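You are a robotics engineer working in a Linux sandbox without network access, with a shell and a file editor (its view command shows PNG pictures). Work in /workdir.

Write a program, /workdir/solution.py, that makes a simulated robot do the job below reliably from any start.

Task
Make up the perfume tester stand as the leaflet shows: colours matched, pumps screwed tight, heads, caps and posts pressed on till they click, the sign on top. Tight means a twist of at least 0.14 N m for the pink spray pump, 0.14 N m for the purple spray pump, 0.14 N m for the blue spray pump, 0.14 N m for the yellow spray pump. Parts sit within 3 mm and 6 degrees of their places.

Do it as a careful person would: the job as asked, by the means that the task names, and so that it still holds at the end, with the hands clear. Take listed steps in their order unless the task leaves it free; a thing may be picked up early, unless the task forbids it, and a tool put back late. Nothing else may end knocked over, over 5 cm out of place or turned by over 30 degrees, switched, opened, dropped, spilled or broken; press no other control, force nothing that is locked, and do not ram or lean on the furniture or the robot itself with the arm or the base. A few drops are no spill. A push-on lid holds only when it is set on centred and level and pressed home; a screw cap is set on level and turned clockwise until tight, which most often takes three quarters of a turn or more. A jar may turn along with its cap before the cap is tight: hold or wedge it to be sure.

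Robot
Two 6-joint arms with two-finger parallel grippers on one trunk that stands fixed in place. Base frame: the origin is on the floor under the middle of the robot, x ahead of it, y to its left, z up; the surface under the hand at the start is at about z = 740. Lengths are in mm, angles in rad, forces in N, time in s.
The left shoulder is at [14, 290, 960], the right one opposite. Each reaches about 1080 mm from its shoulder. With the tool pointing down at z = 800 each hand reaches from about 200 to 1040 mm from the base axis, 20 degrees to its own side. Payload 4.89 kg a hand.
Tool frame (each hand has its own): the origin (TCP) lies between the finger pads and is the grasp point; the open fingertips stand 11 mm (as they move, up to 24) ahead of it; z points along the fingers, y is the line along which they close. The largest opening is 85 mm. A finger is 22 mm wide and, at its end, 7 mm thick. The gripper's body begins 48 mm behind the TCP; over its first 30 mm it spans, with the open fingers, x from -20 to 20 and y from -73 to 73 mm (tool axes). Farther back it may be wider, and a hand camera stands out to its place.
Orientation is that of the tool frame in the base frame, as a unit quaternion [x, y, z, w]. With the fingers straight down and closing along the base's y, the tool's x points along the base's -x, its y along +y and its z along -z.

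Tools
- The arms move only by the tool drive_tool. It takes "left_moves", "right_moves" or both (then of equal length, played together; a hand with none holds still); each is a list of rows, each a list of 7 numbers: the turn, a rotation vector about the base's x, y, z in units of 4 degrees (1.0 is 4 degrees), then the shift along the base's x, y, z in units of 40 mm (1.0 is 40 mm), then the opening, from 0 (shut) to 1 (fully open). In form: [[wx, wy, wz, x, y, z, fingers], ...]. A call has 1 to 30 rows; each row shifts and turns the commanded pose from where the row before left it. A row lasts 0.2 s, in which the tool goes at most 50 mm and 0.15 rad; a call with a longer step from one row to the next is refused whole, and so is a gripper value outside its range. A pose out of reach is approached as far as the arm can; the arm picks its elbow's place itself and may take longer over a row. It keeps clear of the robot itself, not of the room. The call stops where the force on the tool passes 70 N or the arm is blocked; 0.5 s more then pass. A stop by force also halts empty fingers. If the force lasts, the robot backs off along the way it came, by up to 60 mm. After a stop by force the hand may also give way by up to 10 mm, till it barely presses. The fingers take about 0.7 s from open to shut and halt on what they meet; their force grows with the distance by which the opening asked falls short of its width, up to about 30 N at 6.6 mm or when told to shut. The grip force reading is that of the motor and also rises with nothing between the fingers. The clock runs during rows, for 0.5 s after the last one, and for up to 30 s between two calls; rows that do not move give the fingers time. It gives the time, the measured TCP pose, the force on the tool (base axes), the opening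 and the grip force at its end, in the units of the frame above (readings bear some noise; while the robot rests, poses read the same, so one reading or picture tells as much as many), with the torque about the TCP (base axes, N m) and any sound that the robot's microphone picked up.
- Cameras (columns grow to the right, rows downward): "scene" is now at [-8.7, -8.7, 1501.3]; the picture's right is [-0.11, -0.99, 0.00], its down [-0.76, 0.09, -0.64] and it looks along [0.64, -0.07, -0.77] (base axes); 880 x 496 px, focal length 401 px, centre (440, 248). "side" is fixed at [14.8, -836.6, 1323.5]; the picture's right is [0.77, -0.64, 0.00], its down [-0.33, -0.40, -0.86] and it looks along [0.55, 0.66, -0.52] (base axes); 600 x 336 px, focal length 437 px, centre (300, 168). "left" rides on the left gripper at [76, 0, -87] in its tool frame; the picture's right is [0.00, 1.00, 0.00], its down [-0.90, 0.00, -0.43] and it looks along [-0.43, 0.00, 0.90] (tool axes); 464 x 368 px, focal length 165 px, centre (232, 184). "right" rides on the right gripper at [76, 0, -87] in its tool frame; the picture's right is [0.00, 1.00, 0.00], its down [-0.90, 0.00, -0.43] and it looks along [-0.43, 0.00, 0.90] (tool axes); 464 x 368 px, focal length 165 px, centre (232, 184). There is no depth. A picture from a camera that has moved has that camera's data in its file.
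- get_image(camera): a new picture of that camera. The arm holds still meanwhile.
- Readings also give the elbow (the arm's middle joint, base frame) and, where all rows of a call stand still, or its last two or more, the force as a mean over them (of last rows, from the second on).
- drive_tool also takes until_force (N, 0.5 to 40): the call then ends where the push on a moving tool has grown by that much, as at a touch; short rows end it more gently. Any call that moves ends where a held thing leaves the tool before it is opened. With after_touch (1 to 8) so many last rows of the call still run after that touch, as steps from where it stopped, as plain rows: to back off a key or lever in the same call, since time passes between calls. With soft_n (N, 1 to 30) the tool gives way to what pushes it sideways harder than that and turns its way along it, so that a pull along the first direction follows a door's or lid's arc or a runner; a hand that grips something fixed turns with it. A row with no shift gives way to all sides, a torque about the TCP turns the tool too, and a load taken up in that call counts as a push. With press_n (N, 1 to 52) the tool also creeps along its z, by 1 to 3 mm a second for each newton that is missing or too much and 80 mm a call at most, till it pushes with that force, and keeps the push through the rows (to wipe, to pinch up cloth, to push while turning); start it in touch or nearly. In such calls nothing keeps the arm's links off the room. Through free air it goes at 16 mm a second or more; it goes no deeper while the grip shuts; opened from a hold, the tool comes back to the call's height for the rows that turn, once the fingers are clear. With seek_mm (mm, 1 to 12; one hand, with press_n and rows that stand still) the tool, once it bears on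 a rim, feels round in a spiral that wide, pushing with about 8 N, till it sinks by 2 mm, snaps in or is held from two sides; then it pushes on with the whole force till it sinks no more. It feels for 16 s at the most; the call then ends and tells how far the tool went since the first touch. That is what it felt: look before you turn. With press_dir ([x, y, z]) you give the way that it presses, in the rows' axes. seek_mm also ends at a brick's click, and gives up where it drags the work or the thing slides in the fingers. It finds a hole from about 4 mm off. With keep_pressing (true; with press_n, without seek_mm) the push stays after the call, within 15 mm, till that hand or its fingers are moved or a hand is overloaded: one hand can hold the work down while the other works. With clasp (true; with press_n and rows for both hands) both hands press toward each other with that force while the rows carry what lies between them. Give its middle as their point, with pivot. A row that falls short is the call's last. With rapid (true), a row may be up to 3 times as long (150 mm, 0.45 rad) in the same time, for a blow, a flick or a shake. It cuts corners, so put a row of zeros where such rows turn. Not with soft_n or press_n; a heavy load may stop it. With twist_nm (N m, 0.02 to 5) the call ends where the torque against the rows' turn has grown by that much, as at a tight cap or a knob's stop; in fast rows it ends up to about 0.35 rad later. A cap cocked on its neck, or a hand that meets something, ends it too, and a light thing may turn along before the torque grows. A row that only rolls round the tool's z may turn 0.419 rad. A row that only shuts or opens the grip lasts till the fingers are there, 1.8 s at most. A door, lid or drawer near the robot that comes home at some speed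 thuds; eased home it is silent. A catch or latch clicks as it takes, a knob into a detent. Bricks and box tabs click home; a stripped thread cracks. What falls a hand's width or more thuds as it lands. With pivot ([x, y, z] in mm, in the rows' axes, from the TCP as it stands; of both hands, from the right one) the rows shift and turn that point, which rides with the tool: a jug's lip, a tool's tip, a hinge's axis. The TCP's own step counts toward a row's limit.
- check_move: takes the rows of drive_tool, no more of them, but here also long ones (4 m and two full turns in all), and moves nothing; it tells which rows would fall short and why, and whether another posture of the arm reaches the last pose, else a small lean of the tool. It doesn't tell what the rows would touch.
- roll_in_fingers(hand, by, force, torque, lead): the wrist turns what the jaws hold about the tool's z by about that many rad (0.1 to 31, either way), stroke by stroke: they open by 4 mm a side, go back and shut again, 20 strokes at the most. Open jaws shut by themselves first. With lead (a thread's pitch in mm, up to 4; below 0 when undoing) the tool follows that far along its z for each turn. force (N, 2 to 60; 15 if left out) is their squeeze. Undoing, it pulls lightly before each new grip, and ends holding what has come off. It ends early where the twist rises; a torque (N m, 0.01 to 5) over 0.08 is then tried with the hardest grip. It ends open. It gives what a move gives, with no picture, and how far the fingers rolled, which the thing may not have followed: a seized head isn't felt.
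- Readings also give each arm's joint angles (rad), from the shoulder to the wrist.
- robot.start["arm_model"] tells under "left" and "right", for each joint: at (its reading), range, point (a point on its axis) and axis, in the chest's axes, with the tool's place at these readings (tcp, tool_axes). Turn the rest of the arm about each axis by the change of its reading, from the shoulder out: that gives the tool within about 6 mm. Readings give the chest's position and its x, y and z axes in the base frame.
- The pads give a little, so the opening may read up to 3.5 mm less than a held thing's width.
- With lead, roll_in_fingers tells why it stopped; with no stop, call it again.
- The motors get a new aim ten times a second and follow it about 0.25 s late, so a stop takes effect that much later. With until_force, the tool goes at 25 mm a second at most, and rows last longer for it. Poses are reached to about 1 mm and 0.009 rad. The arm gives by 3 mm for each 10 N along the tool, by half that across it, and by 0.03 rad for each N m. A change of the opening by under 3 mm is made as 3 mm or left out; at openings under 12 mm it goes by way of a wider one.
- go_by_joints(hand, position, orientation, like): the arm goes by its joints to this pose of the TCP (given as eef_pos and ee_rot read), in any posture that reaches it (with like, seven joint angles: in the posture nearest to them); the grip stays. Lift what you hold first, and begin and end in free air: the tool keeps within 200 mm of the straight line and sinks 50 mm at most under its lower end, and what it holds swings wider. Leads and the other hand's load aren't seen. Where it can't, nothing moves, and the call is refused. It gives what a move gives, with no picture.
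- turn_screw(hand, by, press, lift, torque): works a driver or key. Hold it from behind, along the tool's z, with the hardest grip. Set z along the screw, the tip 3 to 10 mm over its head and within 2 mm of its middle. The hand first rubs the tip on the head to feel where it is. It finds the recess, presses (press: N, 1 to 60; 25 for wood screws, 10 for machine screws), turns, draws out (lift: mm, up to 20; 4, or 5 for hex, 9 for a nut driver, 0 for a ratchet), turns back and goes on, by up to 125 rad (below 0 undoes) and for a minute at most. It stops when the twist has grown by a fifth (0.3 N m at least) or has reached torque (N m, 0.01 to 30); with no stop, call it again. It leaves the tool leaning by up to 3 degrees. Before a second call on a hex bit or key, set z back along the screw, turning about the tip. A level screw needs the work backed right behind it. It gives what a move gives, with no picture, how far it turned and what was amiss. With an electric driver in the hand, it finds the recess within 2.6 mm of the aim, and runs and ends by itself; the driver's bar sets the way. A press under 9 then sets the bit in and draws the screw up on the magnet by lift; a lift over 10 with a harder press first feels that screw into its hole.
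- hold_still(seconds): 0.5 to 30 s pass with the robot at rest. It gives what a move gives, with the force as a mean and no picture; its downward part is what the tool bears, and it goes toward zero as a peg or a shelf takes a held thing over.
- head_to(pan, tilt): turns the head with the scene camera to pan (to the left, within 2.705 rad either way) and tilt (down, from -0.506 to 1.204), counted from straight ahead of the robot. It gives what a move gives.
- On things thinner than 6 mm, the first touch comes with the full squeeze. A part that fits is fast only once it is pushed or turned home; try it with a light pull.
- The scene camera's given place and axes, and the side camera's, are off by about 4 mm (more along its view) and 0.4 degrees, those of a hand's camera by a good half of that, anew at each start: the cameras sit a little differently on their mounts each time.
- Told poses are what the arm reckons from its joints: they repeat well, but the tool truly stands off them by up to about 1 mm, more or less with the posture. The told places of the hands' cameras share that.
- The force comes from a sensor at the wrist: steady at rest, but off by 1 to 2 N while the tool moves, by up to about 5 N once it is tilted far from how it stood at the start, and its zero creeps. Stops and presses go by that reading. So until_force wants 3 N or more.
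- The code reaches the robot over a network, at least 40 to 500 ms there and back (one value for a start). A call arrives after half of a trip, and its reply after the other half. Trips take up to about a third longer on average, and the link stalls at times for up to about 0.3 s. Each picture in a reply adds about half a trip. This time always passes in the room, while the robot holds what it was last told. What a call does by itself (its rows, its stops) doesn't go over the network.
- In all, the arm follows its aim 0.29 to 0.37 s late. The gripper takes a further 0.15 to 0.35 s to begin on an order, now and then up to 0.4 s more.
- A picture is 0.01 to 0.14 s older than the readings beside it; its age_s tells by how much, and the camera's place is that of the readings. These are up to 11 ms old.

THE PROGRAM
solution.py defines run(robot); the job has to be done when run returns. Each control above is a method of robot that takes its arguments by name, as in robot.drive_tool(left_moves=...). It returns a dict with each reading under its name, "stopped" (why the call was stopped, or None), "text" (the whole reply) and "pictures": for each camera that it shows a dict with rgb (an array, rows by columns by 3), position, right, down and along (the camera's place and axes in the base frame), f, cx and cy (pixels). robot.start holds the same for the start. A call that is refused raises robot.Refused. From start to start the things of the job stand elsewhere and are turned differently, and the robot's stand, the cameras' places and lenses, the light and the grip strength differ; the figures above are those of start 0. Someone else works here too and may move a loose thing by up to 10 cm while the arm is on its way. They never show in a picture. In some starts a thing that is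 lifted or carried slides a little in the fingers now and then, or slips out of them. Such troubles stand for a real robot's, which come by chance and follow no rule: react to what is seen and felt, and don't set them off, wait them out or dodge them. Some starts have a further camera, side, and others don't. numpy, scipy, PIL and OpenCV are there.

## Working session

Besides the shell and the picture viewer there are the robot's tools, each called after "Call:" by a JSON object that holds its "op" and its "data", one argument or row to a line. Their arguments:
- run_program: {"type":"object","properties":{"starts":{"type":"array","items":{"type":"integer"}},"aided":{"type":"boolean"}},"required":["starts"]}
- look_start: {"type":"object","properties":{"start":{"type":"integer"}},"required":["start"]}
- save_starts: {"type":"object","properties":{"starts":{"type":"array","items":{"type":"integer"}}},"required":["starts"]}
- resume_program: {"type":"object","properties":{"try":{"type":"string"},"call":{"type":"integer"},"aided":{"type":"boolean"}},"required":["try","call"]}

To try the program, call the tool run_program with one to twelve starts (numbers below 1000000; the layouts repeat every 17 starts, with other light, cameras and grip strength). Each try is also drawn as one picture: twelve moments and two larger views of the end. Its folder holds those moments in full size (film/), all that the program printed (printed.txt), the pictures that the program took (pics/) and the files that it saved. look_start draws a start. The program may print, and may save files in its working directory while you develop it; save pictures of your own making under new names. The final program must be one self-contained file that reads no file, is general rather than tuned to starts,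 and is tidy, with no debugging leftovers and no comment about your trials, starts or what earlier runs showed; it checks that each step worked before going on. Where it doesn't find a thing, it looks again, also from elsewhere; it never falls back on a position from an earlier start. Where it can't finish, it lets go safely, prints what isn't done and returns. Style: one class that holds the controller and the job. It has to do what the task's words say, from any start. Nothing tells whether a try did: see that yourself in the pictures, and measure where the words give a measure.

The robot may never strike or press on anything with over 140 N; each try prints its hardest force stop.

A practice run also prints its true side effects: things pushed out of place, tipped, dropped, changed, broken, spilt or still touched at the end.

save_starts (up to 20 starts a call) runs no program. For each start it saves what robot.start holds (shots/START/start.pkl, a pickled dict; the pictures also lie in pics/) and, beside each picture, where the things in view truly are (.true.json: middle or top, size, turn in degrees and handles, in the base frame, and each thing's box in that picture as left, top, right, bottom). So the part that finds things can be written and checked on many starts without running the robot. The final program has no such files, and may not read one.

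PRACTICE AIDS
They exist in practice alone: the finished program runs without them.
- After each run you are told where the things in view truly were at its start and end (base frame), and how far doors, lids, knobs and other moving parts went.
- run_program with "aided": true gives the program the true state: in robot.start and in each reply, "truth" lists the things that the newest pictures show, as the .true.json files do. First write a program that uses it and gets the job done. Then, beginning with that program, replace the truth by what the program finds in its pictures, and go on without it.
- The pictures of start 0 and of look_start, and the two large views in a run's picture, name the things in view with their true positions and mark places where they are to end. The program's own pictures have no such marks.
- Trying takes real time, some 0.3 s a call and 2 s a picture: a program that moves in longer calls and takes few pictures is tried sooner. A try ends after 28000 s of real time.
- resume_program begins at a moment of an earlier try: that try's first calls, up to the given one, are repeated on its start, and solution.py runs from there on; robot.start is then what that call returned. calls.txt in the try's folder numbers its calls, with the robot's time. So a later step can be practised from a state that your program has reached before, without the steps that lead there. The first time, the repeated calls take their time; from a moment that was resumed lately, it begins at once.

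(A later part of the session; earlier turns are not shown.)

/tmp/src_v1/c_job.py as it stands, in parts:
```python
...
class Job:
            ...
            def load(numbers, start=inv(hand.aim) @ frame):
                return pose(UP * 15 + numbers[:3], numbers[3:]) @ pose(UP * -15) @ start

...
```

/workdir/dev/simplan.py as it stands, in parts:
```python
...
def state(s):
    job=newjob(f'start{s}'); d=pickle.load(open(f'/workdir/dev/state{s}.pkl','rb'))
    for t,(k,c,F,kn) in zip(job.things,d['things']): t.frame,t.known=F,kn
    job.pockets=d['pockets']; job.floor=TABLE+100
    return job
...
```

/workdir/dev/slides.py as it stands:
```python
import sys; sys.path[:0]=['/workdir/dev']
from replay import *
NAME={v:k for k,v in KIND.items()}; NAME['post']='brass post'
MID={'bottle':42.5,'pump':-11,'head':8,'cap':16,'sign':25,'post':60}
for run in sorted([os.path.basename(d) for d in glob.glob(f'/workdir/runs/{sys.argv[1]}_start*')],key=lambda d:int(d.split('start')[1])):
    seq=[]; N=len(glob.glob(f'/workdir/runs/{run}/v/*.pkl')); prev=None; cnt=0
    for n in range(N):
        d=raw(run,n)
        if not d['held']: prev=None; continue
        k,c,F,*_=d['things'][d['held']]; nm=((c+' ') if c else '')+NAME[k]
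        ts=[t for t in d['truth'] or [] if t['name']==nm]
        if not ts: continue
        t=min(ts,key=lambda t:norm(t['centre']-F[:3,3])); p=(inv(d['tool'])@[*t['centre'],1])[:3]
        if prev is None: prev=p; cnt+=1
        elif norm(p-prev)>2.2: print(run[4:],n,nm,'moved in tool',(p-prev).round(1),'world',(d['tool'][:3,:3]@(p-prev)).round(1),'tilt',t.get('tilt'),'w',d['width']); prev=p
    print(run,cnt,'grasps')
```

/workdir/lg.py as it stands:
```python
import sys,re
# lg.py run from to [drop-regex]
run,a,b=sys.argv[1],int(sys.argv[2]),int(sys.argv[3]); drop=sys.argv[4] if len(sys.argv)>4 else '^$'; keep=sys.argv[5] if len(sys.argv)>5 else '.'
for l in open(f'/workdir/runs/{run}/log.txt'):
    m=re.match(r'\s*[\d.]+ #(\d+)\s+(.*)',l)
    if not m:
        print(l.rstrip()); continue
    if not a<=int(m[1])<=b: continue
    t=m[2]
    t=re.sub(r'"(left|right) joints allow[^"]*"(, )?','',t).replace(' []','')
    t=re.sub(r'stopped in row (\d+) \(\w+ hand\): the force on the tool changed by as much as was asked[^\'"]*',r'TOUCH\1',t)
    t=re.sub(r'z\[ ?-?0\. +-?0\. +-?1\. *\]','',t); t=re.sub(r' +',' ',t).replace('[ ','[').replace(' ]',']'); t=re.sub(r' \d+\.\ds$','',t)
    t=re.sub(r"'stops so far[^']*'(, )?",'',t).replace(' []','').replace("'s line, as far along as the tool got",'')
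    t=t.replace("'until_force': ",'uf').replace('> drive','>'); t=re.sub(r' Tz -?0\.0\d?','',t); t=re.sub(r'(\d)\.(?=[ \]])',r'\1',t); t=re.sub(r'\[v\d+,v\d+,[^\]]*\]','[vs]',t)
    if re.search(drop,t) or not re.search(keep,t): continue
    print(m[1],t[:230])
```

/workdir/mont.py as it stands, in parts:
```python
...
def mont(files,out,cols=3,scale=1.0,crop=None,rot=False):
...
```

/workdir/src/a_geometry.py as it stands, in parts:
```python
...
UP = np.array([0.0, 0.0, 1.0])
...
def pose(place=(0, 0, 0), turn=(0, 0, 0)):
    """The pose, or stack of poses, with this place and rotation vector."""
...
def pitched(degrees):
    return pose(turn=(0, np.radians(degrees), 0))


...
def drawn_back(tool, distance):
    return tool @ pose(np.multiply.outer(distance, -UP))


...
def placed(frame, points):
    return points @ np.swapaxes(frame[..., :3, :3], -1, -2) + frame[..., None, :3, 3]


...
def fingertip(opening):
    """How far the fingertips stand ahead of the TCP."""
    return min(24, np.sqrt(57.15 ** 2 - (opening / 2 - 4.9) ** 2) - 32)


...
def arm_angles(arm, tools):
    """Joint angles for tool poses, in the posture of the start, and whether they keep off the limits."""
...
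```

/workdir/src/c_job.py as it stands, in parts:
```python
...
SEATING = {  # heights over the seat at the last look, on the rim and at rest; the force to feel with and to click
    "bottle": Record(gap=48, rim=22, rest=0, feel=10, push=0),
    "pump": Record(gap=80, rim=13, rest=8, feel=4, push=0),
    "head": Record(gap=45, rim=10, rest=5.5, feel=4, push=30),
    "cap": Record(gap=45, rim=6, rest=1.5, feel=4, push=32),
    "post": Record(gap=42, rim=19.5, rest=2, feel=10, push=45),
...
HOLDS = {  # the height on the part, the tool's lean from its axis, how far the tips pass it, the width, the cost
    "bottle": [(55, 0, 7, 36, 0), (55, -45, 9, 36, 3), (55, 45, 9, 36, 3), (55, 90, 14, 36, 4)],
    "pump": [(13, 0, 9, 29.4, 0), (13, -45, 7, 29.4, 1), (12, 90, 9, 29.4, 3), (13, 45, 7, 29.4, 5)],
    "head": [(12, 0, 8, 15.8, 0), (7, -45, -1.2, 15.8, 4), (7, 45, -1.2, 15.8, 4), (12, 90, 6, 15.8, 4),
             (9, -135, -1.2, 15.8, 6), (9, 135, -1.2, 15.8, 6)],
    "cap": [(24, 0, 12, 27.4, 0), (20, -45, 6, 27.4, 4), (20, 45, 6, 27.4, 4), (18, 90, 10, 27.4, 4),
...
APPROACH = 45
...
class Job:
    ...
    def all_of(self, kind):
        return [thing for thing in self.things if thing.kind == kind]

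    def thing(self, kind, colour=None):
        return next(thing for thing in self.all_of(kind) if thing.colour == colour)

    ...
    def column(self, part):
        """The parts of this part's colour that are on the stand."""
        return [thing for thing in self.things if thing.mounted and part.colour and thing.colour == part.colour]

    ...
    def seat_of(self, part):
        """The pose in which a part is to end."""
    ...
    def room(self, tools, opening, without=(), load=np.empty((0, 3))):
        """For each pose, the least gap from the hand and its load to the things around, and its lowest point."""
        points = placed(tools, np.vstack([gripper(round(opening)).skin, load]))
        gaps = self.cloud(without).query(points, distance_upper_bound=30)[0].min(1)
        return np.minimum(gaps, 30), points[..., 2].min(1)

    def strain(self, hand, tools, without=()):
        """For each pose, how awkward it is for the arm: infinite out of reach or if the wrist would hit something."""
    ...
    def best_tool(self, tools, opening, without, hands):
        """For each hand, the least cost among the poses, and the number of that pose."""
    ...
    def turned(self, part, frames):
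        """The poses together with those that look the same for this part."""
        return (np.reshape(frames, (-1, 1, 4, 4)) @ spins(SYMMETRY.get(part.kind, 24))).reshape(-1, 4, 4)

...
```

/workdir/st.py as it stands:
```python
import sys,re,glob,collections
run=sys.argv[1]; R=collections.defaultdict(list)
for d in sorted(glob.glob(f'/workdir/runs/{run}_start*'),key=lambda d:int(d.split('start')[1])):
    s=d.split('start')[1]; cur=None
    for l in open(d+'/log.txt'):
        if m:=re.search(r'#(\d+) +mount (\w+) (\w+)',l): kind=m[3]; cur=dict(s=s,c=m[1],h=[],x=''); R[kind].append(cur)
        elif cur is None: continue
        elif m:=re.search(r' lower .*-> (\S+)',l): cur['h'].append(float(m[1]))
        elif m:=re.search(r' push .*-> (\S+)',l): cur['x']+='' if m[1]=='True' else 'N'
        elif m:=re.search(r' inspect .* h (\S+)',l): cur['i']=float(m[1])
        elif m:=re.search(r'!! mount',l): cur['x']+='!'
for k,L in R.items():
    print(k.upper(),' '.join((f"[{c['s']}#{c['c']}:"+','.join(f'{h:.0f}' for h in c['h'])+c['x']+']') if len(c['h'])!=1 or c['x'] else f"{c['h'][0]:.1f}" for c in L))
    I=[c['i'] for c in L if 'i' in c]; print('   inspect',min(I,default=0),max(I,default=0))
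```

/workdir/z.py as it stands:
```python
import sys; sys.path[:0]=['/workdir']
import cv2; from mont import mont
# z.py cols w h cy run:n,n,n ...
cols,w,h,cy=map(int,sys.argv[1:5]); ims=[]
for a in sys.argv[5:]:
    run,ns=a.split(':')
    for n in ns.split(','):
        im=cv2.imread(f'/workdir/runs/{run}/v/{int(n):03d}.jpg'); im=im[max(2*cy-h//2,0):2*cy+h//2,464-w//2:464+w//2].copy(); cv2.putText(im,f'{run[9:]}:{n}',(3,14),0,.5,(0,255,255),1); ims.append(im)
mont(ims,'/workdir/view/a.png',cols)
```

```bash
cd /workdir; export OMP_NUM_THREADS=1 OPENBLAS_NUM_THREADS=1; cat > dev/why.py <<'E'
import sys; sys.path[:0]=['/workdir/dev']
from simplan import *
def upto(s,kind):
    job=state(s)
    for k in SEATING:
        if k==kind: break
        for p in job.all_of(k): p.frame,p.mounted=job.seat_of(p),True
    return job
def why(job,part,goals=None):
    print(part.name,part.frame[:3,3].round(),'axis',part.frame[:3,2].round(2))
    for height, lean, bite, width, cost in HOLDS[part.kind]:
        hold = pose((0,0,height)) @ pitched(180 + lean) @ pose(UP * (bite - fingertip(width)))
        G = job.turned(part, part.frame) @ hold
        G = G[(abs(G[:, 2, 1]) < 0.13) & (G[:, 2, 2] < 0.1)]
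        if not len(G): continue
        way = drawn_back(G[:, None], np.array([0, 20, APPROACH])).reshape(-1, 4, 4)
        gaps, lowest = (values.reshape(-1, 3).min(1) for values in job.room(way, width+12, [part]))
        i=gaps.argmax()
        print('  lean',lean,'n',len(G),'gap',gaps.max().round(1),'low',lowest[i].round(1),end=' ')
        for h in job.hands:
            both=np.vstack([G,drawn_back(G,90)]); a,ok=arm_angles(h.arm,both); st=job.strain(h,both,[part])
            print(h.name,'reach',ok.reshape(2,-1).sum(1),'strain',np.isfinite(st).reshape(2,-1).sum(1),a[0].round(1) if len(G)<3 else '',end=' ')
        print('drop',[round(c,1) for c,_ in job.best_tool(job.turned(part, job.seat_of(part)) @ hold, width + 9, [part] + job.column(part), job.hands)])
if __name__=='__main__':
    for a in sys.argv[1:]:
        s,c,k=a.split(','); job=upto(int(s),k); why(job,job.thing(k,c) if k!='post' else job.all_of(k)[int(c)])
E
python dev/why.py 2,pink,pump 2,purple,pump 2,yellow,pump 9,purple,pump 11,pink,pump 9,pink,head 12,pink,head 6,yellow,pump 6,purple,pump; python - <<'E'
import pickle,numpy as np
s=pickle.load(open('/workdir/shots/0/start.pkl','rb'))
np.set_printoptions(precision=2,suppress=True,linewidth=200)
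for k,v in s['arm_model']['right'].items(): print(k,np.array(v).tolist() if k!='x' else '')
E
```

```text
pink pump [556. -43. 755.] axis [0.22 0.97 0.  ]
  lean 0 n 2 gap 0.3 low 652.7 left reach [1 1] strain [0 0] [ 0.1  1.   1.5  1.   0.1 -0. ] right reach [0 0] strain [0 0] [ 0.7  2.   0.  -0.2  2.3  0.4] drop [np.float64(0.0), np.float64(0.3)]
  lean -45 n 1 gap 0.3 low 742.8 left reach [1 1] strain [1 1] [0.2 0.7 1.9 2.6 0.8 1.6] right reach [1 1] strain [1 1] [ 0.6  1.   1.1  1.4  2.  -0.5] drop [np.float64(0.0), np.float64(0.4)]
  lean 90 n 1 gap 0.6 low 746.7 left reach [1 1] strain [1 1] [ 0.5  0.7  1.6  2.3  1.6 -1.3] right reach [1 1] strain [1 1] [0.4 0.6 1.8 2.4 1.6 2.2] drop [np.float64(4.9), np.float64(inf)]
  lean 45 n 1 gap 0.4 low 743.0 left reach [1 1] strain [1 1] [ 0.2  0.7  1.9  2.6  0.8 -1.5] right reach [1 1] strain [1 1] [0.6 1.  1.1 1.4 2.  2.6] drop [np.float64(0.0), np.float64(0.4)]
purple pump [ 789. -233.  755.] axis [ 0.72 -0.69  0.  ]
  lean 0 n 2 gap 0.4 low 698.7 left reach [0 0] strain [0 0] [ 0.6  2.   0.  -1.2  1.8  1.6] right reach [0 0] strain [0 0] [-0.2  2.   0.  -0.9  0.7 -1.1] drop [np.float64(0.1), np.float64(0.0)]
  lean -45 n 1 gap 0.9 low 742.8 left reach [0 0] strain [0 0] [ 0.6  2.   0.  -1.2  1.8  3.1] right reach [1 0] strain [1 0] [-0.1  1.2  0.6  1.2  1.1  0.5] drop [np.float64(0.0), np.float64(0.2)]
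  lean 90 n 1 gap 0.5 low 746.7 left reach [0 0] strain [0 0] [ 0.5  2.   0.  -1.2  1.4  0.3] right reach [1 1] strain [1 1] [ 0.1  0.9  1.3  2.2  1.6 -2.3] drop [np.float64(inf), np.float64(inf)]
  lean 45 n 1 gap 0.8 low 743.0 left reach [0 0] strain [0 0] [ 0.6  2.   0.  -1.2  1.8 -0.1] right reach [1 0] strain [1 0] [-0.1  1.2  0.6  1.2  1.1 -2.6] drop [np.float64(0.1), np.float64(0.0)]
yellow pump [ 679. -280.  755.] axis [ 0.49 -0.87  0.  ]
  lean 0 n 2 gap 0.3 low 698.7 left reach [0 0] strain [0 0] [ 0.8  2.   0.  -1.2  2.1  1.6] right reach [1 0] strain [0 0] [-0.3  1.3  0.8  0.6  0.8  0. ] drop [np.float64(0.8), np.float64(0.0)]
  lean -45 n 1 gap 0.3 low 742.8 left reach [0 0] strain [0 0] [ 0.8  2.   0.  -1.2  2.1  2.8] right reach [1 1] strain [1 1] [-0.2  0.8  1.4  1.7  1.   0.7] drop [np.float64(0.9), np.float64(0.0)]
  lean 90 n 1 gap 1.2 low 746.7 left reach [0 0] strain [0 0] [0.7 1.7 0.  1.3 1.6 2.8] right reach [1 1] strain [1 1] [-0.   0.6  1.7  2.4  1.6 -2.1] drop [np.float64(inf), np.float64(6.9)]
  lean 45 n 1 gap 0.6 low 743.0 left reach [0 0] strain [0 0] [ 0.8  2.   0.  -1.2  2.1 -0.3] right reach [1 1] strain [1 1] [-0.2  0.8  1.4  1.7  1.  -2.5] drop [np.float64(1.0), np.float64(0.0)]
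purple pump [ 702. -424.  755.] axis [0.02 1.   0.  ]
  lean 0 n 2 gap 0.3 low 698.7 left reach [0 0] strain [0 0] [0.5 2.  0.  2.3 0.3 1.9] right reach [0 1] strain [0 0] [ 0.2  1.2  1.1  0.7  2.9 -0. ] drop [np.float64(0.4), np.float64(0.0)]
  lean -45 n 1 gap 0.5 low 742.8 left reach [0 1] strain [0 1] [0.6 1.7 0.  2.2 0.9 2.3] right reach [1 1] strain [1 1] [ 0.1  0.8  1.6  2.3  2.3 -1.4] drop [np.float64(0.3), np.float64(0.2)]
  lean 90 n 1 gap 0.5 low 746.7 left reach [0 0] strain [0 0] [ 0.7  2.   0.  -1.2  1.3 -2.2] right reach [1 1] strain [1 1] [-0.2  0.7  1.7  2.4  1.6  1.4] drop [np.float64(inf), np.float64(inf)]
  lean 45 n 1 gap 0.8 low 743.0 left reach [0 1] strain [0 1] [ 0.6  1.7  0.   2.2  0.9 -0.9] right reach [1 1] strain [1 1] [0.1 0.8 1.6 2.3 2.3 1.7] drop [np.float64(0.4), np.float64(0.0)]
pink pump [ 920. -382.  755.] axis [1.   0.04 0.  ]
  lean 0 n 2 gap 0.7 low 698.7 left reach [0 0] strain [0 0] [ 0.4  2.   0.  -1.2  0.8 -1.6] right reach [0 0] strain [0 0] [-0.1  2.   0.  -1.2  1.8  1.6] drop [np.float64(inf), np.float64(0.0)]
  lean -45 n 1 gap 1.0 low 742.8 left reach [0 0] strain [0 0] [ 0.3  2.   0.  -1.2  0.6 -2.6] right reach [0 0] strain [0 0] [-0.1  2.   0.  -1.2  1.8  3.1] drop [np.float64(1.1), np.float64(0.0)]
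  lean 90 n 1 gap 9.2 low 746.7 left reach [0 0] strain [0 0] [ 0.5  2.   0.  -1.2  1.3 -0.5] right reach [0 0] strain [0 0] [-0.1  1.2  0.7  1.9  1.6  3. ] drop [np.float64(inf), np.float64(inf)]
  lean 45 n 1 gap 1.0 low 743.0 left reach [0 0] strain [0 0] [ 0.3  2.   0.  -1.2  0.6  0.5] right reach [0 0] strain [0 0] [-0.1  2.   0.  -1.2  1.8 -0.1] drop [np.float64(1.4), np.float64(0.0)]
pink head [ 411. -428.  740.] axis [0. 0. 1.]
  lean 0 n 24 gap 28.6 low 744.0 left reach [0 0] strain [0 0]  right reach [ 0 23] strain [ 0 23]  drop [np.float64(0.1), np.float64(0.0)]
  lean -45 n 24 gap 12.9 low 740.1 left reach [11 11] strain [ 5 11]  right reach [11 12] strain [11 12]  drop [np.float64(0.0), np.float64(0.0)]
  lean 45 n 24 gap 15.3 low 740.1 left reach [9 9] strain [5 9]  right reach [14 15] strain [14 15]  drop [np.float64(0.0), np.float64(0.0)]
  lean 90 n 24 gap 2.1 low 696.0 left reach [0 1] strain [0 0]  right reach [15 16] strain [0 0]  drop [np.float64(2.0), np.float64(2.1)]
pink head [ 408. -481.  740.] axis [0. 0. 1.]
  lean 0 n 24 gap 30.0 low 744.0 left reach [0 0] strain [0 0]  right reach [ 0 23] strain [ 0 23]  drop [np.float64(0.0), np.float64(0.0)]
  lean -45 n 24 gap 30.0 low 740.1 left reach [9 9] strain [6 9]  right reach [11 12] strain [11 12]  drop [np.float64(0.0), np.float64(0.0)]
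  lean 45 n 24 gap 30.0 low 740.1 left reach [7 7] strain [4 7]  right reach [14 16] strain [14 16]  drop [np.float64(0.0), np.float64(0.0)]
  lean 90 n 24 gap 30.0 low 696.0 left reach [0 0] strain [0 0]  right reach [15 17] strain [0 0]  drop [np.float64(2.6), np.float64(2.4)]
yellow pump [ 534. -405.  755.] axis [0.86 0.51 0.  ]
  lean 0 n 2 gap 0.4 low 652.7 left reach [0 0] strain [0 0] [ 0.6  2.   0.  -0.3  0.2 -0.8] right reach [1 1] strain [0 0] [ 0.   1.2  1.   0.7  2.1 -0. ] drop [np.float64(inf), np.float64(0.0)]
  lean -45 n 1 gap 10.2 low 742.8 left reach [0 0] strain [0 0] [0.7 1.8 0.  1.  0.8 0.9] right reach [1 1] strain [1 1] [-0.   0.7  1.6  1.6  2.  -0.4] drop [np.float64(1.7), np.float64(0.0)]
  lean 90 n 1 gap 30.0 low 746.7 left reach [0 0] strain [0 0] [ 0.9  1.6  0.   1.3  1.6 -1.7] right reach [1 1] strain [1 1] [-0.2  0.4  2.2  2.6  1.6  2.4] drop [np.float64(inf), np.float64(inf)]
  lean 45 n 1 gap 0.3 low 743.0 left reach [0 0] strain [0 0] [ 0.7  1.8  0.   1.   0.8 -2.3] right reach [1 1] strain [1 1] [-0.   0.7  1.6  1.6  2.   2.7] drop [np.float64(2.3), np.float64(0.0)]
purple pump [ 501. -625.  755.] axis [ 0.18 -0.98  0.  ]
  lean 0 n 2 gap 30.0 low 698.7 left reach [0 0] strain [0 0] [ 1.1  2.   0.  -1.2  2.1  1.6] right reach [1 1] strain [0 0] [-1.   1.2  1.2  0.8  1.1 -0. ] drop [np.float64(1.0), np.float64(0.0)]
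  lean -45 n 1 gap 30.0 low 742.8 left reach [0 0] strain [0 0] [ 1.1  2.   0.  -1.2  2.   2.9] right reach [1 1] strain [0 0] [-0.9  0.7  1.7  1.7  1.2  0.3] drop [np.float64(0.6), np.float64(0.2)]
  lean 90 n 1 gap 30.0 low 746.7 left reach [0 0] strain [0 0] [ 0.9  2.   0.  -1.2  1.3  0.4] right reach [1 1] strain [1 1] [-0.7  0.4  2.2  2.6  1.6 -2.5] drop [np.float64(inf), np.float64(inf)]
  lean 45 n 1 gap 30.0 low 743.0 left reach [0 0] strain [0 0] [ 1.1  2.   0.  -1.2  2.  -0.2] right reach [1 1] strain [0 0] [-0.9  0.7  1.7  1.7  1.2 -2.8] drop [np.float64(1.3), np.float64(0.0)]
at [-0.34139, -0.11746, 0.0, 1.83591, 1.71828, 1.57062, -0.34226]
range [[-2.96706, 2.96706], [-1.65806, 1.95477], [0.0, 0.0], [0.03491, 2.86234], [-1.15192, 4.76475], [-2.96706, 2.96706], [-3.05433, 3.05433]]
point [[60.0, -420.0, 0.0], [106.2, -290.0, 0.0], [106.2, -290.0, 0.0], [15.4, -396.7, 422.1], [380.8, -526.5, 364.4], [423.3, -406.9, 364.4], [517.5, -440.3, 264.4]]
axis [[0.0, 0.0, 1.0], [0.3348, 0.9423, 0.0], [0.0, 0.0, 0.0], [0.3348, 0.9423, 0.0], [-0.3348, -0.9423, 0.0], [-0.9423, 0.3348, 0.0002], [-0.0001, 0.0001, -1.0]]
slides [False, False, False, False, False, False, False]
tcp [517.5, -440.3, 122.3]
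tool_axes [[-1.0, -0.0009, 0.0001], [-0.0009, 1.0, 0.0001], [-0.0001, 0.0001, -1.0]]
```

```bash
cd /workdir; export OMP_NUM_THREADS=1 OPENBLAS_NUM_THREADS=1; cat > dev/plan2d.py <<'E'
import sys; sys.path[:0]=['/workdir/dev']
from why import *
COL=dict(pink=(180,105,255),purple=(200,50,130),blue=(255,120,0),yellow=(0,200,230))
def draw2(job,s=0.62):
    im=np.full((int(720*s),int(1300*s),3),255,np.uint8)
    for t in job.things[::-1] if False else job.things:
        if not t.known: continue
        for b in t.shape.bodies:
            p=placed(t.frame,b.corners)[:,:2]; q=np.c_[600-p[:,1],1020-p[:,0]]*s
            cv2.polylines(im,[cv2.convexHull(q.round().astype('i4'))],True,COL.get(t.colour,(60,60,60)),1,cv2.LINE_AA)
    return im
if __name__=='__main__':
    ims=[]
    for s in sys.argv[1:]:
        im=draw2(upto(int(s),'pump')); cv2.putText(im,s,(5,20),0,.7,(0,0,0),2); ims.append(im)
    mont(ims,'/workdir/view/a.png',2)
E
python dev/plan2d.py 2 9 11 6 7 10
```

```text
(no output)
```

View /workdir/view/a.png

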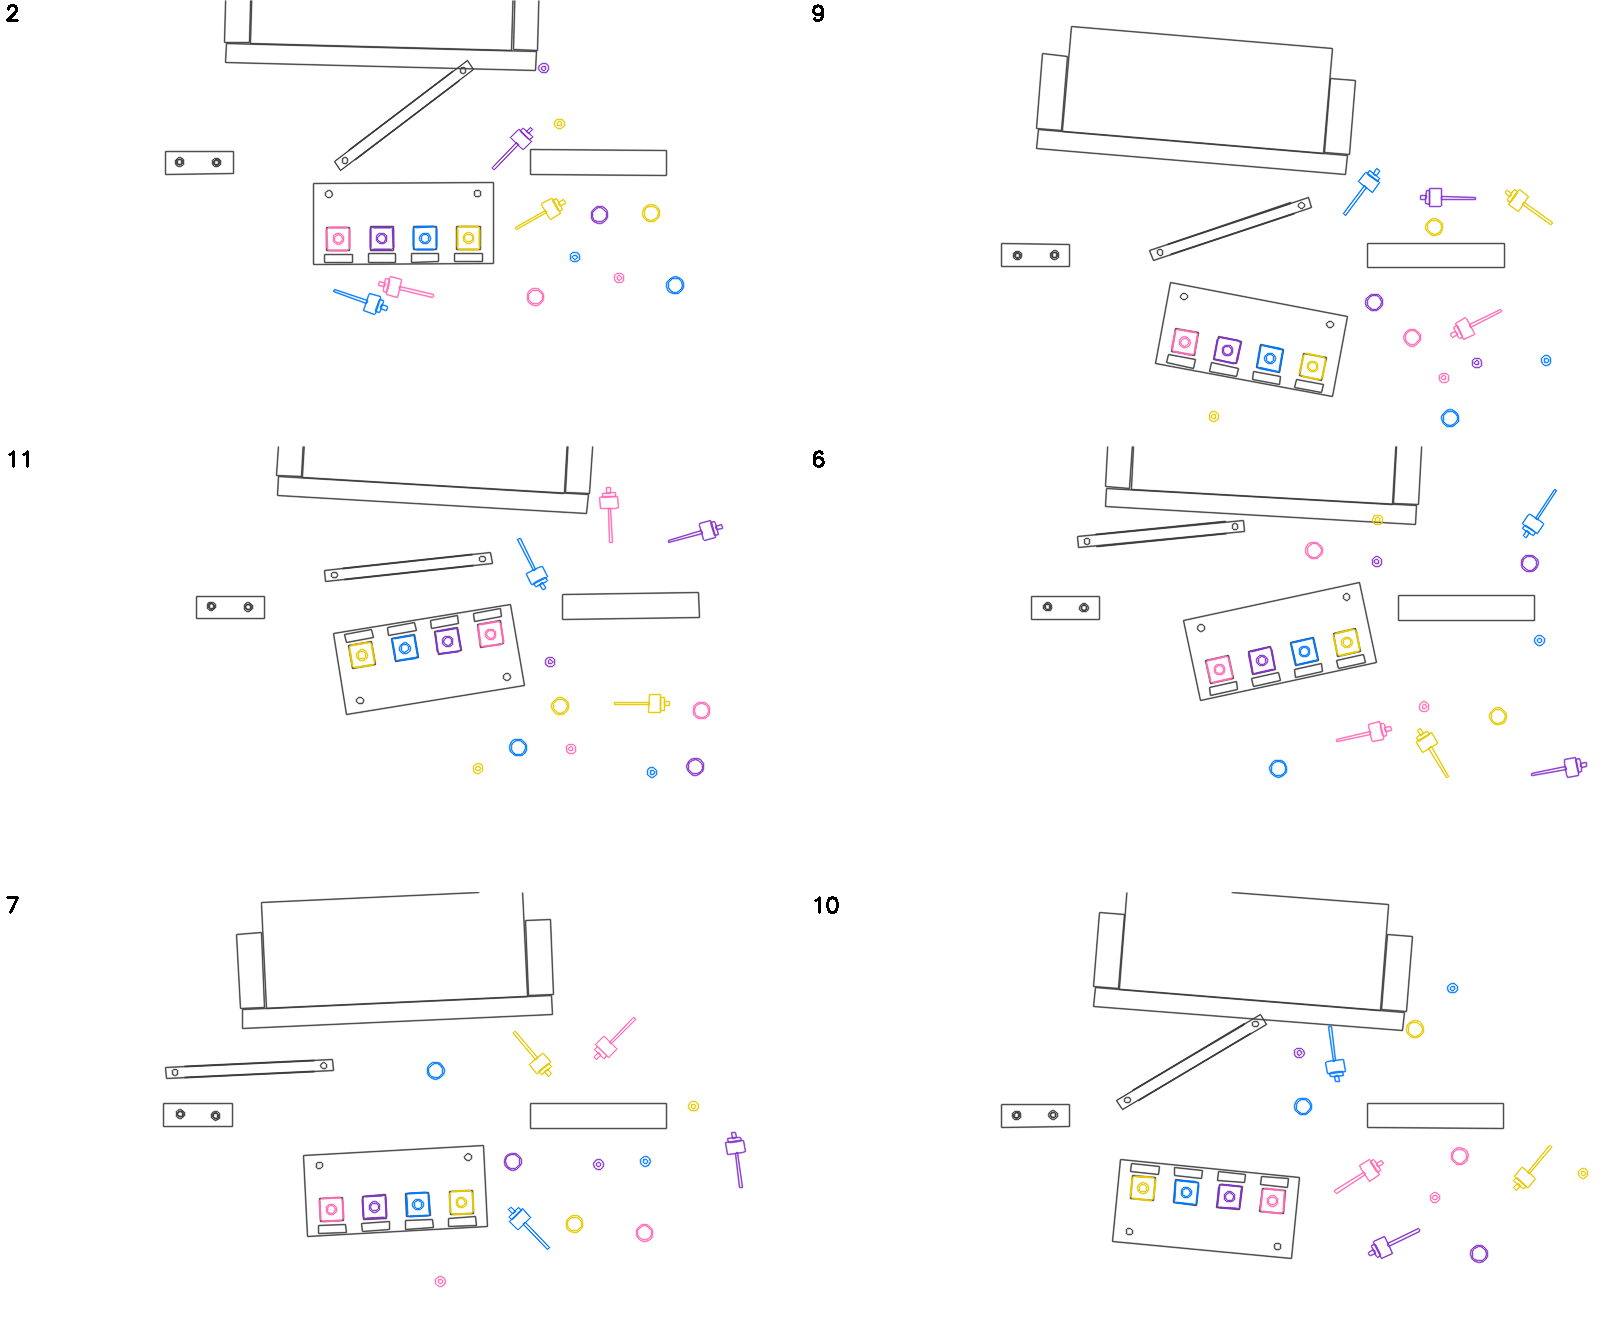

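```bash
cd /workdir; export OMP_NUM_THREADS=1 OPENBLAS_NUM_THREADS=1; python st.py 010 | cut -c1-420; python dev/slides.py 010 | cut -c1-200 | head -50
```

```text
BOTTLE 2.5 0.2 0.1 0.0 -0.1 -0.1 0.2 -0.0 -0.2 -0.3 -0.4 [3#114:22,22,22,22,22,22,22,22!] [3#161:22,22,22,22,22,22,22,22!] [3#196:] -0.2 0.2 0.3 -0.3 -0.3 [5#49:!] -0.1 -0.1 -0.1 [5#145:] [5#164:!] [5#168:!] [5#170:!] [5#172:!] [5#174:!] -0.3 -0.2 -0.2 -0.1 0.5 -0.2 -0.5 -0.3 [8#45:!] 0.4 -0.3 -0.2 [8#148:!] [8#151:!] [8#154:!] [8#157:!] [8#183:!] [8#190:!] 1.0 0.2 0.2 -0.2 0.3 -0.3 0.3 0.1 -0.3 -0.4 5.0 -0.5 0.0 -0.
   inspect -0.25 2.58
PUMP 10.4 10.4 [1#206:11,11,11,11,11,11,11,11] 9.4 [2#244:!] 9.0 10.3 8.9 [3#331:] 9.8 9.1 [4#174:] [4#194:] 10.3 [4#248:] 10.3 9.0 9.1 [6#205:] 9.6 [6#258:] 9.6 9.7 10.3 [7#212:] [7#231:] 8.2 [7#285:] 10.3 [9#141:41!] [9#160:41!] [9#166:] 9.2 5.0 [9#241:42!] [9#259:] [9#266:43!] [9#285:] 9.3 [10#144:11,11,10] [10#186:] [10#205:68!] [10#223:] [10#230:67!] [10#248:] [10#255:68!] [10#273:] [10#280:] [10#299:11,11,11,11
   inspect -1.26 0.95
HEAD 4.7 4.2 4.5 5.5 5.0 6.5 5.6 5.8 5.7 [6#339:5N] [6#383:6N] [6#630:!] 5.2 5.5 5.0 5.4 5.0 4.8 5.2
   inspect -0.82 1.34
CAP 1.7 [1#445:5,6,1] 1.5 2.9 2.4 2.3 2.2 [3#588:6,2] 1.9 1.6 2.2 1.8
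   inspect -0.06 1.44
POST 0.5 [1#563:19,19,19,19,0] 0.4 [3#646:] 2.8 [7#607:20,20,20,20,20,20,20,20!] 0.8 [7#713:20,20,20,20,1]
   inspect -2.36 -0.13
SIGN -1.0 -1.7 1.3
   inspect -0.06 0.52
start1 82 purple spray head moved in tool [ 1.7  0.8 -5.2] world [-1.8  0.3  5.3] tilt 2 w 15.1
start1 113 purple dust cap moved in tool [ 2.2  0.9 -0.3] world [-1.9 -1.5  0.3] tilt 0 w 27.6
010_start1 15 grasps
010_start2 4 grasps
start3 63 blue spray pump moved in tool [-2.3 -0.8  0.9] world [ 2.3 -0.7  1. ] tilt 0 w 28.9
start3 142 brass post moved in tool [-254.8   48.6 -199.5] world [ 144.6 -215.2  199.8] tilt 0 w 14.1
start3 146 brass post moved in tool [ 202.7 -145.6  312.9] world [-62.8 341.6 198.9] tilt 0 w 13.7
start3 147 brass post moved in tool [11.  -0.1  0.1] world [-0.1  0.2 11. ] tilt 0 w 13.7
010_start3 22 grasps
start4 64 purple spray pump moved in tool [-2.7 -0.4 -0.4] world [ 1.6 -0.5  2.2] tilt 1 w 28.1
start4 75 blue spray pump moved in tool [-2.9 -0.3 -0.2] world [1.9 0.2 2.2] tilt 4 w 28.5
010_start4 10 grasps
start5 53 pink perfume bottle moved in tool [-6.6 -0.3  0.5] world [ 6.5  0.4 -0.6] tilt 93 w 34.7
010_start5 5 grasps
start6 41 purple perfume bottle moved in tool [-1.2  2.1  0.5] world [ 2.3 -0.8 -0.5] tilt 0 w 34.4
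start6 91 purple spray head moved in tool [ 1.3  1.  -3.1] world [0.7 1.5 3.1] tilt 1 w 15.2
start6 99 blue spray head moved in tool [ 0.6  1.  -2.9] world [0.8 0.8 2.9] tilt 3 w 15.2
010_start6 13 grasps
010_start7 18 grasps
start8 24 pink perfume bottle moved in tool [ 7.3  0.2 30.8] world [  1.4   7.1 -30.8] tilt 1 w 17.6
010_start8 4 grasps
start9 26 pink perfume bottle moved in tool [-0.9  0.2  7.9] world [ 1.   0.  -7.9] tilt 0 w 34.8
start9 38 blue perfume bottle moved in tool [ 0.1 -0.8  4.4] world [-0.8  0.3 -4.4] tilt 1 w 34.8
start9 44 yellow perfume bottle moved in tool [0.1 0.6 4.3] world [ 0.6  0.  -4.3] tilt 0 w 34.8
start9 50 pink spray pump moved in tool [1.  2.6 0.9] world [ 1.1  2.4 -1.4] tilt 0 w 28.8
start9 59 blue spray pump moved in tool [-1.  -1.7  1.8] world [ 2.   1.6 -0.6] tilt 1 w 28.8
start9 65 purple spray pump moved in tool [0.9 1.4 1.5] world [ 0.7  1.3 -1.8] tilt 0 w 28.8
start9 80 pink spray pump moved in tool [-1.1 -1.4 -1.8] world [2.1 1.3 0.5] tilt 86 w 28.4
010_start9 10 grasps
start10 91 yellow spray pump moved in tool [2.2 0.7 0.3] world [-0.1 -2.3 -0.5] tilt 90 w 28.8
010_start10 13 grasps
start11 36 pink perfume bottle moved in tool [-2.5  0.7  0.6] world [-1.1  2.4 -0.7] tilt 0 w 34.3
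start11 90 blue spray pump moved in tool [-2.  -1.1  0. ] world [-0.7  2.1 -0. ] tilt 90 w 28.9
010_start11 10 grasps
start12 77 purple spray pump moved in tool [-2.   1.9 -0.3] world [ 1.9 -1.6 -1.1] tilt 85 w 28.4
start12 82 purple spray pump moved in tool [ 1.2 -2.2 -0.3] world [-1.1 -2.1 -0.6] tilt 3 w 28.4
010_start12 12 grasps
```

```bash
cd /workdir; python lg.py 010_start7 596 622 'search'; echo; python lg.py 010_start3 108 126 'search'; sed -n 612,620p runs/010_start7/calls.txt | cut -c1-200
```

```text
596 > r 10 {uf4} [508.8, 66.0, 883.2] F [-1.4, 1.3, 1.4] w 27.2 43.1
597 > r 10 {uf4} [508.7, 66.1, 876.5] F [-1.1, 1.0, 2.6] w 27.2 43.1 ["TOUCH10"]
597 lower right [508.09 66.77 838.89]y48.0 -> 1.78
598 > r 3 [508.9, 66.2, 876.3] F [-1.5, 0.6, 7.9] w 27.2 42.7
599 > r 3 [509.1, 66.4, 876.2] F [-2.7, -0.3, 14.5] w 27.2 42.2
600 > r 3 [509.5, 66.6, 876.1] F [-3.6, -1.6, 21.2] w 27.2 42.7
601 > r 3 [509.3, 66.5, 875.9] F [-3.2, -0.7, 24.4] w 27.2 43.3
602 > r 3 [509.3, 66.8, 875.0] F [-5.8, -2.8, 29.8] w 27.2 42.8 ['heard: snap']
603 > r 1 [509.3, 65.9, 875.2] F [-0.5, 1.4, 2.4] w 27.2 43.0
603 push right 2.78 32 -> True
603 release right
604 > r 2 [508.3, 66.0, 875.0] F [-0.6, 1.3, 1.4] w 36.7 0.1
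605 > r 5 [508.7, 65.4, 919.8] F [-0.3, 0.8, 1.1] w 36.7 0.0
606 > r 2 [508.7, 65.5, 919.9] F [-0.4, 0.6, 1.0] w 50.0 0.1
607 look 154
607 measure the stand [v154] [2,2,1.50,0,0,0.01] -> 0.90 d[0.11 0.27 -0.1] r[-0 0 0.03] [537.58 -36.98 740.08]y-86.9
607 sight_seat pink cap [0.22 0.28 0]
607 confirm pink cap v154 sup 0.80 col 0.13 d[-0 0.3 -0.06] r[-0 -0 -0.02]
607 inspect pink cap h -0.06
607 plan the post [591.91 -154.25 770.08]y-86.9 -> None
607 plan the post [579.12 85.41 770.08]y-86.9 -> plan(left cost=0.7 w=7.9 lean=-0 at=[659.85 251.58 906.5]y-90.4)
607 mount the post plan(left cost=0.7 w=7.9 lean=-0 at=[659.85 251.58 906.5]y-90.4)
607 fetch the post plan(left cost=0.7 w=7.9 lean=-0 at=[659.85 251.58 906.5]y-90.4)
607 park right
608 > r 20 [329.6, -598.8, 1078.8] F [-0.7, 0.9, 1.4] w 50.0 0.1
609 > l 19 [659.2, 252.9, 1005.5] F [-0.4, 0.5, -0.8] w 85.1 0.0
610 look 155
610 confirm the post v155 sup 0.79 col 0.09 d[0.58 -0.06 -0] r[-0 -0 0.14]
610 sight the post left -> True
611 > l 2 [659.2, 252.9, 1005.4] F [-0.3, 0.5, -0.8] w 20.0 0.0
612 > l 3 {uf5} [660.0, 252.8, 995.4] F [-0.4, 0.4, -0.7] w 19.6 0.2
613 > l 13 {uf5} [660.1, 251.8, 935.4] F [0.0, 0.3, -0.7] w 19.6 0.1
614 look 156
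614 confirm the post v156 sup 0.82 col 0.18 d[-0.05 0.38 -0] r[-0 -0 -0.04]
614 sight the post left -> True
615 > l 2 {uf5} [660.0, 251.8, 930.4] F [-0.5, -0.2, -0.6] w 19.6 0.1
616 > l 5 {uf5} [660.2, 251.7, 910.7] F [0.0, 0.1, -1.1] w 19.6 0.1
617 > l 4 {uf5} [660.1, 251.7, 906.3] F [-0.3, 0.6, -0.8] w 19.6 0.0
618 > l 2 [659.9, 251.7, 906.3] F [-0.3, 0.3, -0.7] w 7.9 42.5
619 look 157
619 confirm the post v157 sup 0.76 col 0.04 d[1.15 0.33 -0] r[0.01 -0.2 -0]
620 > l 3 [659.8, 252.0, 936.0] F [-0.3, 0.2, -1.7] w 7.9 42.9
620 insert left [579.12 85.41 770.08]y-86.9
621 > l 10 [578.8, 85.8, 963.2] F [0.1, 0.1, -1.3] w 7.9 43.1
622 look 158
622 confirm the post v158 sup 0.71 col 0.01 d[0 0.1 -0.1] r[0.02 -0.52 0]
622 measure the stand [v158] [2,2,1.50,0,0,0.01] -> 0.70 d[0.55 0.48 -0.56] r[-0 -0 -0.04] [538.13 -36.49 739.53]y-87.0
622 sight_seat the post [0 0 0]

108 > l 2 {uf4} [636.7, -189.2, 863.5] F [-1.1, 0.6, -0.8] w 34.8 36.0
109 > l 6 {uf10} [635.9, -188.2, 844.9] F [-1.2, -0.4, -1.1] w 34.8 36.1
110 > l 25 {uf10} [636.7, -188.6, 819.7] F [-2.0, 0.3, 6.3] w 34.8 35.8
110 lower left [637.22 -188.58 748.29]y-89.6 -> -0.39
110 release left
111 > l 2 [636.7, -188.5, 819.8] F [-0.6, -0.3, 0.1] w 45.1 0.1
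112 > l 5 [636.4, -188.2, 860.7] F [-1.4, -0.5, -1.2] w 45.1 0.1
113 > l 2 [636.4, -188.1, 860.8] F [-1.6, -0.5, -0.7] w 50.0 0.0
114 look 38
114 measure the stand [v38] [2,2,1.50,0,0,0.01] -> 0.96 d[0.18 0.05 -0.01] r[-0 0 -0] [660.7 -83.38 740.27]y-89.6
114 sight_seat yellow bottle [0 0 0]
114 confirm yellow bottle v38 sup 0.89 col 0.62 d[-0.65 -0.25 -0.05] r[0 -0 0.08]
114 inspect yellow bottle h -0.05
114 plan pink bottle [636.02 21.47 748.27]y-89.6 -> plan(left cost=3.9 w=36 lean=-45 at=[946.18 266.25 805.34]z[0.11 -0.7 -0.71]y-80.8)
114 mount pink bottle plan(left cost=3.9 w=36 lean=-45 at=[946.18 266.25 805.34]z[0.11 -0.7 -0.71]y-80.8)
114 fetch pink bottle plan(left cost=3.9 w=36 lean=-45 at=[946.18 266.25 805.34]z[0.11 -0.7 -0.71]y-80.8)
115 > l 17 [934.4, 337.1, 875.6] F [0.4, -2.0, -1.0] w 85.1 0.0
116 look 39
116 confirm pink bottle v39 sup 0.94 col 0.42 d[0.03 -1.13 0] r[-0 0 -5.87]
116 sight pink bottle left -> True
117 > l 2 [934.4, 337.0, 875.6] F [0.1, -2.2, -1.1] w 48.1 0.0
118 > l 3 {uf5} [943.6, 328.8, 868.2] F [0.9, -1.3, -1.3] Tz -0.13 w 48.1 0.1
119 > l 13 {uf5} [945.9, 287.1, 826.4] F [0.8, -0.8, -1.0] Tz -0.13 w 48.1 0.0
120 look 40
120 confirm pink bottle v40 sup 0.83 col 0.13 d[0.36 0.27 0] r[0 0 -0.44]
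120 sight pink bottle left -> True
121 > l 3 {uf5} [946.6, 283.6, 822.2] F [0.5, -1.0, -1.4] w 48.1 0.1
122 > l 5 {uf5} [947.5, 269.2, 809.0] F [0.8, -1.2, -0.9] Tz -0.11 w 48.1 0.1
123 > l 4 {uf5} [947.9, 265.3, 805.5] F [0.4, -0.9, -1.3] w 48.1 0.0
124 > l 2 [947.8, 265.6, 805.4] F [1.1, -1.2, -1.5] Tz -0.16 w 34.8 36.6
125 look 41
125 confirm pink bottle v41 sup 0.68 col -0.05 d[3.62 0.16 -0] r[-0.05 -0.15 -0.05]
126 > l 3 [947.9, 265.4, 836.0] F [0.9, -2.3, -1.9] Tz -0.14 w 34.8 36.9
126 insert left [636.02 21.47 748.27]y-89.6
612 1543.0 s drive_tool
613 1546.5 s drive_tool
614 1546.6 s get_image
615 1548.1 s drive_tool
616 1549.9 s drive_tool
617 1551.5 s drive_tool
618 1553.2 s drive_tool
619 1553.3 s get_image
620 1555.0 s drive_tool
```

```bash
cd /workdir; python lg.py 010_start7 623 632 'search'; echo; python lg.py 010_start3 127 136 'search'; python z.py 3 520 560 200 010_start7:156,157,159 010_start3:40,41,43
```

```text
623 > l 2 [578.9, 86.8, 952.5] F [-0.1, 0.0, -1.4] w 7.9 42.6
624 look 159
624 confirm the post v159 sup 0.69 col -0.04 d[-0 0.07 0.04] r[0.01 0.05 0]
624 measure the stand [v159] [2,2,1.50,0,0,0.01] -> 0.77 d[-0.07 -0.52 -0.48] r[0 0 0.04] [538.06 -37.02 739.04]y-86.9
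624 sight_seat the post [0 0 0]
625 > l 3 {uf4} [578.7, 86.0, 948.2] F [-0.1, 0.0, -1.2] w 7.9 42.8
626 > l 5 {uf10} [579.3, 86.0, 932.2] F [0.1, 0.1, -1.5] w 7.9 42.6
627 > l 21 {uf10} [578.9, 86.0, 930.1] F [0.3, 0.5, -0.5] w 7.9 42.5 ["TOUCH8"]
627 lower left [579.6 85.37 769.04]y-86.9 -> 20.21
628 > l 1 [578.9, 85.7, 936.1] F [-0.3, 0.3, -1.5] w 7.9 42.3
629 > l 3 {uf4} [580.0, 86.7, 932.6] F [0.1, 0.2, -1.5] w 7.9 43.2
630 > l 2 {uf10} [579.9, 85.6, 932.7] F [-0.3, 0.5, -1.8] w 7.9 42.5
631 > l 21 {uf10} [580.5, 85.3, 930.1] F [-0.5, 0.7, 0.1] w 7.9 43.0 ["TOUCH8"]
631 lower left [580.9 85.37 769.04]y-86.9 -> 20.21
632 > l 1 [580.6, 86.1, 936.3] F [-0.2, 0.4, -1.6] w 7.9 42.6

127 > l 15 [635.4, 35.0, 871.7] F [0.1, -0.8, -1.7] w 34.8 37.0
128 look 42
128 confirm pink bottle v42 sup 0.79 col 0.11 d[0 0.06 0.54] r[-0.06 -1.97 0.01]
128 measure the stand [v42] [2,2,1.50,0,0,0.01] -> 0.83 d[-0.03 0.92 -0.18] r[-0 0 0.07] [660.67 -82.45 740.09]y-89.6
128 sight_seat pink bottle [0 0 0]
129 > l 2 [635.9, 37.1, 861.6] F [0.9, -2.0, -2.0] Tz -0.13 w 34.8 36.8
130 look 43
130 confirm pink bottle v43 sup 0.80 col 0.11 d[0 0.01 0.07] r[-0.02 -0.28 0.01]
130 measure the stand [v43] [2,2,1.50,0,0,0.01] -> 0.82 d[-0.12 -0.29 0.16] r[-0 0 -0.12] [660.55 -82.74 740.25]y-89.7
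130 sight_seat pink bottle [0 0 0]
131 > l 2 {uf4} [635.7, 35.7, 857.2] F [1.6, -1.3, -2.0] Tz -0.19 w 34.8 36.8
132 > l 6 {uf10} [635.1, 36.0, 838.7] F [0.5, -1.7, -2.4] w 34.8 37.1
133 > l 25 {uf10} [635.5, 35.6, 835.3] F [0.7, -2.1, -1.1] w 34.8 36.7 ["TOUCH8"]
133 lower left [635.95 22.12 748.25]y-89.7 -> 21.76
134 > l 1 [635.4, 35.4, 842.6] F [0.9, -1.3, -2.8] Tz -0.14 w 34.8 36.6
135 > l 3 {uf4} [636.8, 36.4, 838.4] F [1.3, -2.1, -2.7] Tz -0.16 w 34.8 37.2
136 > l 2 {uf10} [636.7, 35.4, 838.1] F [1.2, -1.5, -2.7] Tz -0.17 w 34.8 36.5
```

View /workdir/view/a.png

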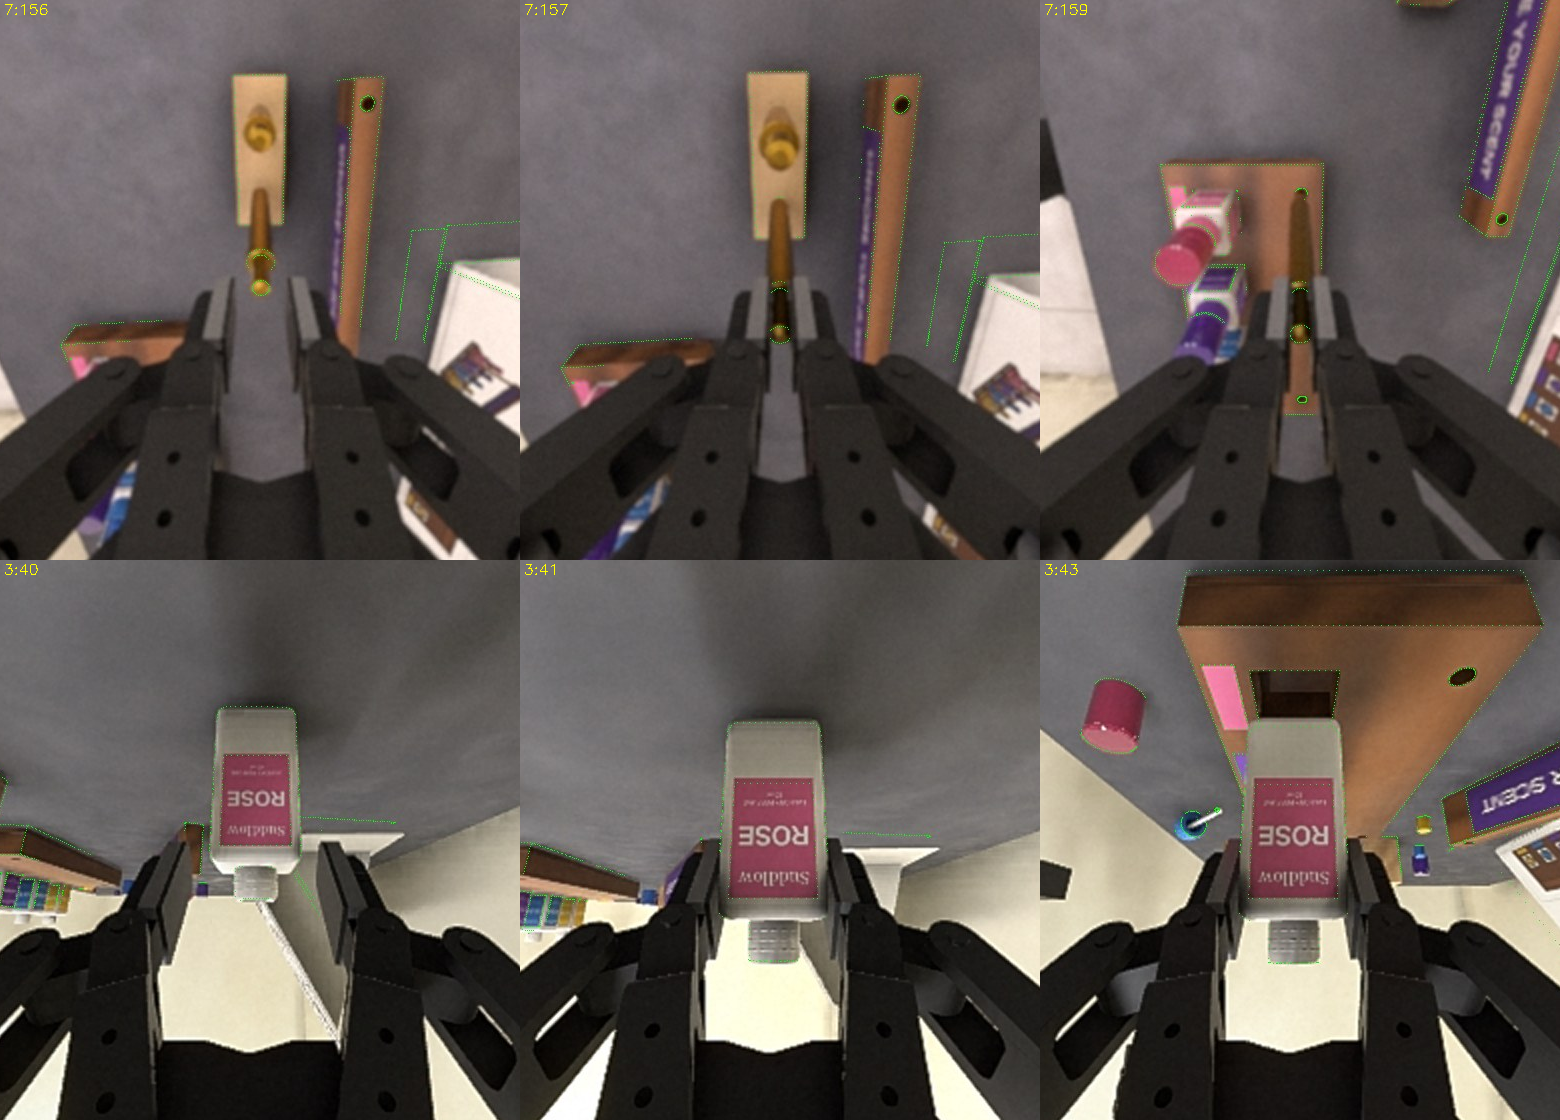

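```bash
cd /workdir; cp solution.py /tmp/sol_prev.py; cat > solution.py <<'E'
import numpy as np
def run(robot):
    def show(r):
        known = ('time_s', 'left_', 'right_', 'chest', 'head pan')
        print(r['time_s'], r['left_eef_pos'], r['left_ee_rot'], r['left_ft_force'], r['left_gripper_width'], 'STOP', r['stopped'], [l for l in r['text'].split('\n') if l and not l.startswith(known) and 'joints allow' not in l])
    show(robot.start)
    r=robot.drive_tool(left_moves=[[0]*7]*3, press_n=10, seek_mm=5, press_dir=[0,0,-1]); show(r)
    r=robot.drive_tool(left_moves=[[0]*7]*3); show(r)
    r=robot.drive_tool(left_moves=[[0,0,0,0,0,-0.03,0]]*20, until_force=10); show(r)
E
```

```text
(no output)
```

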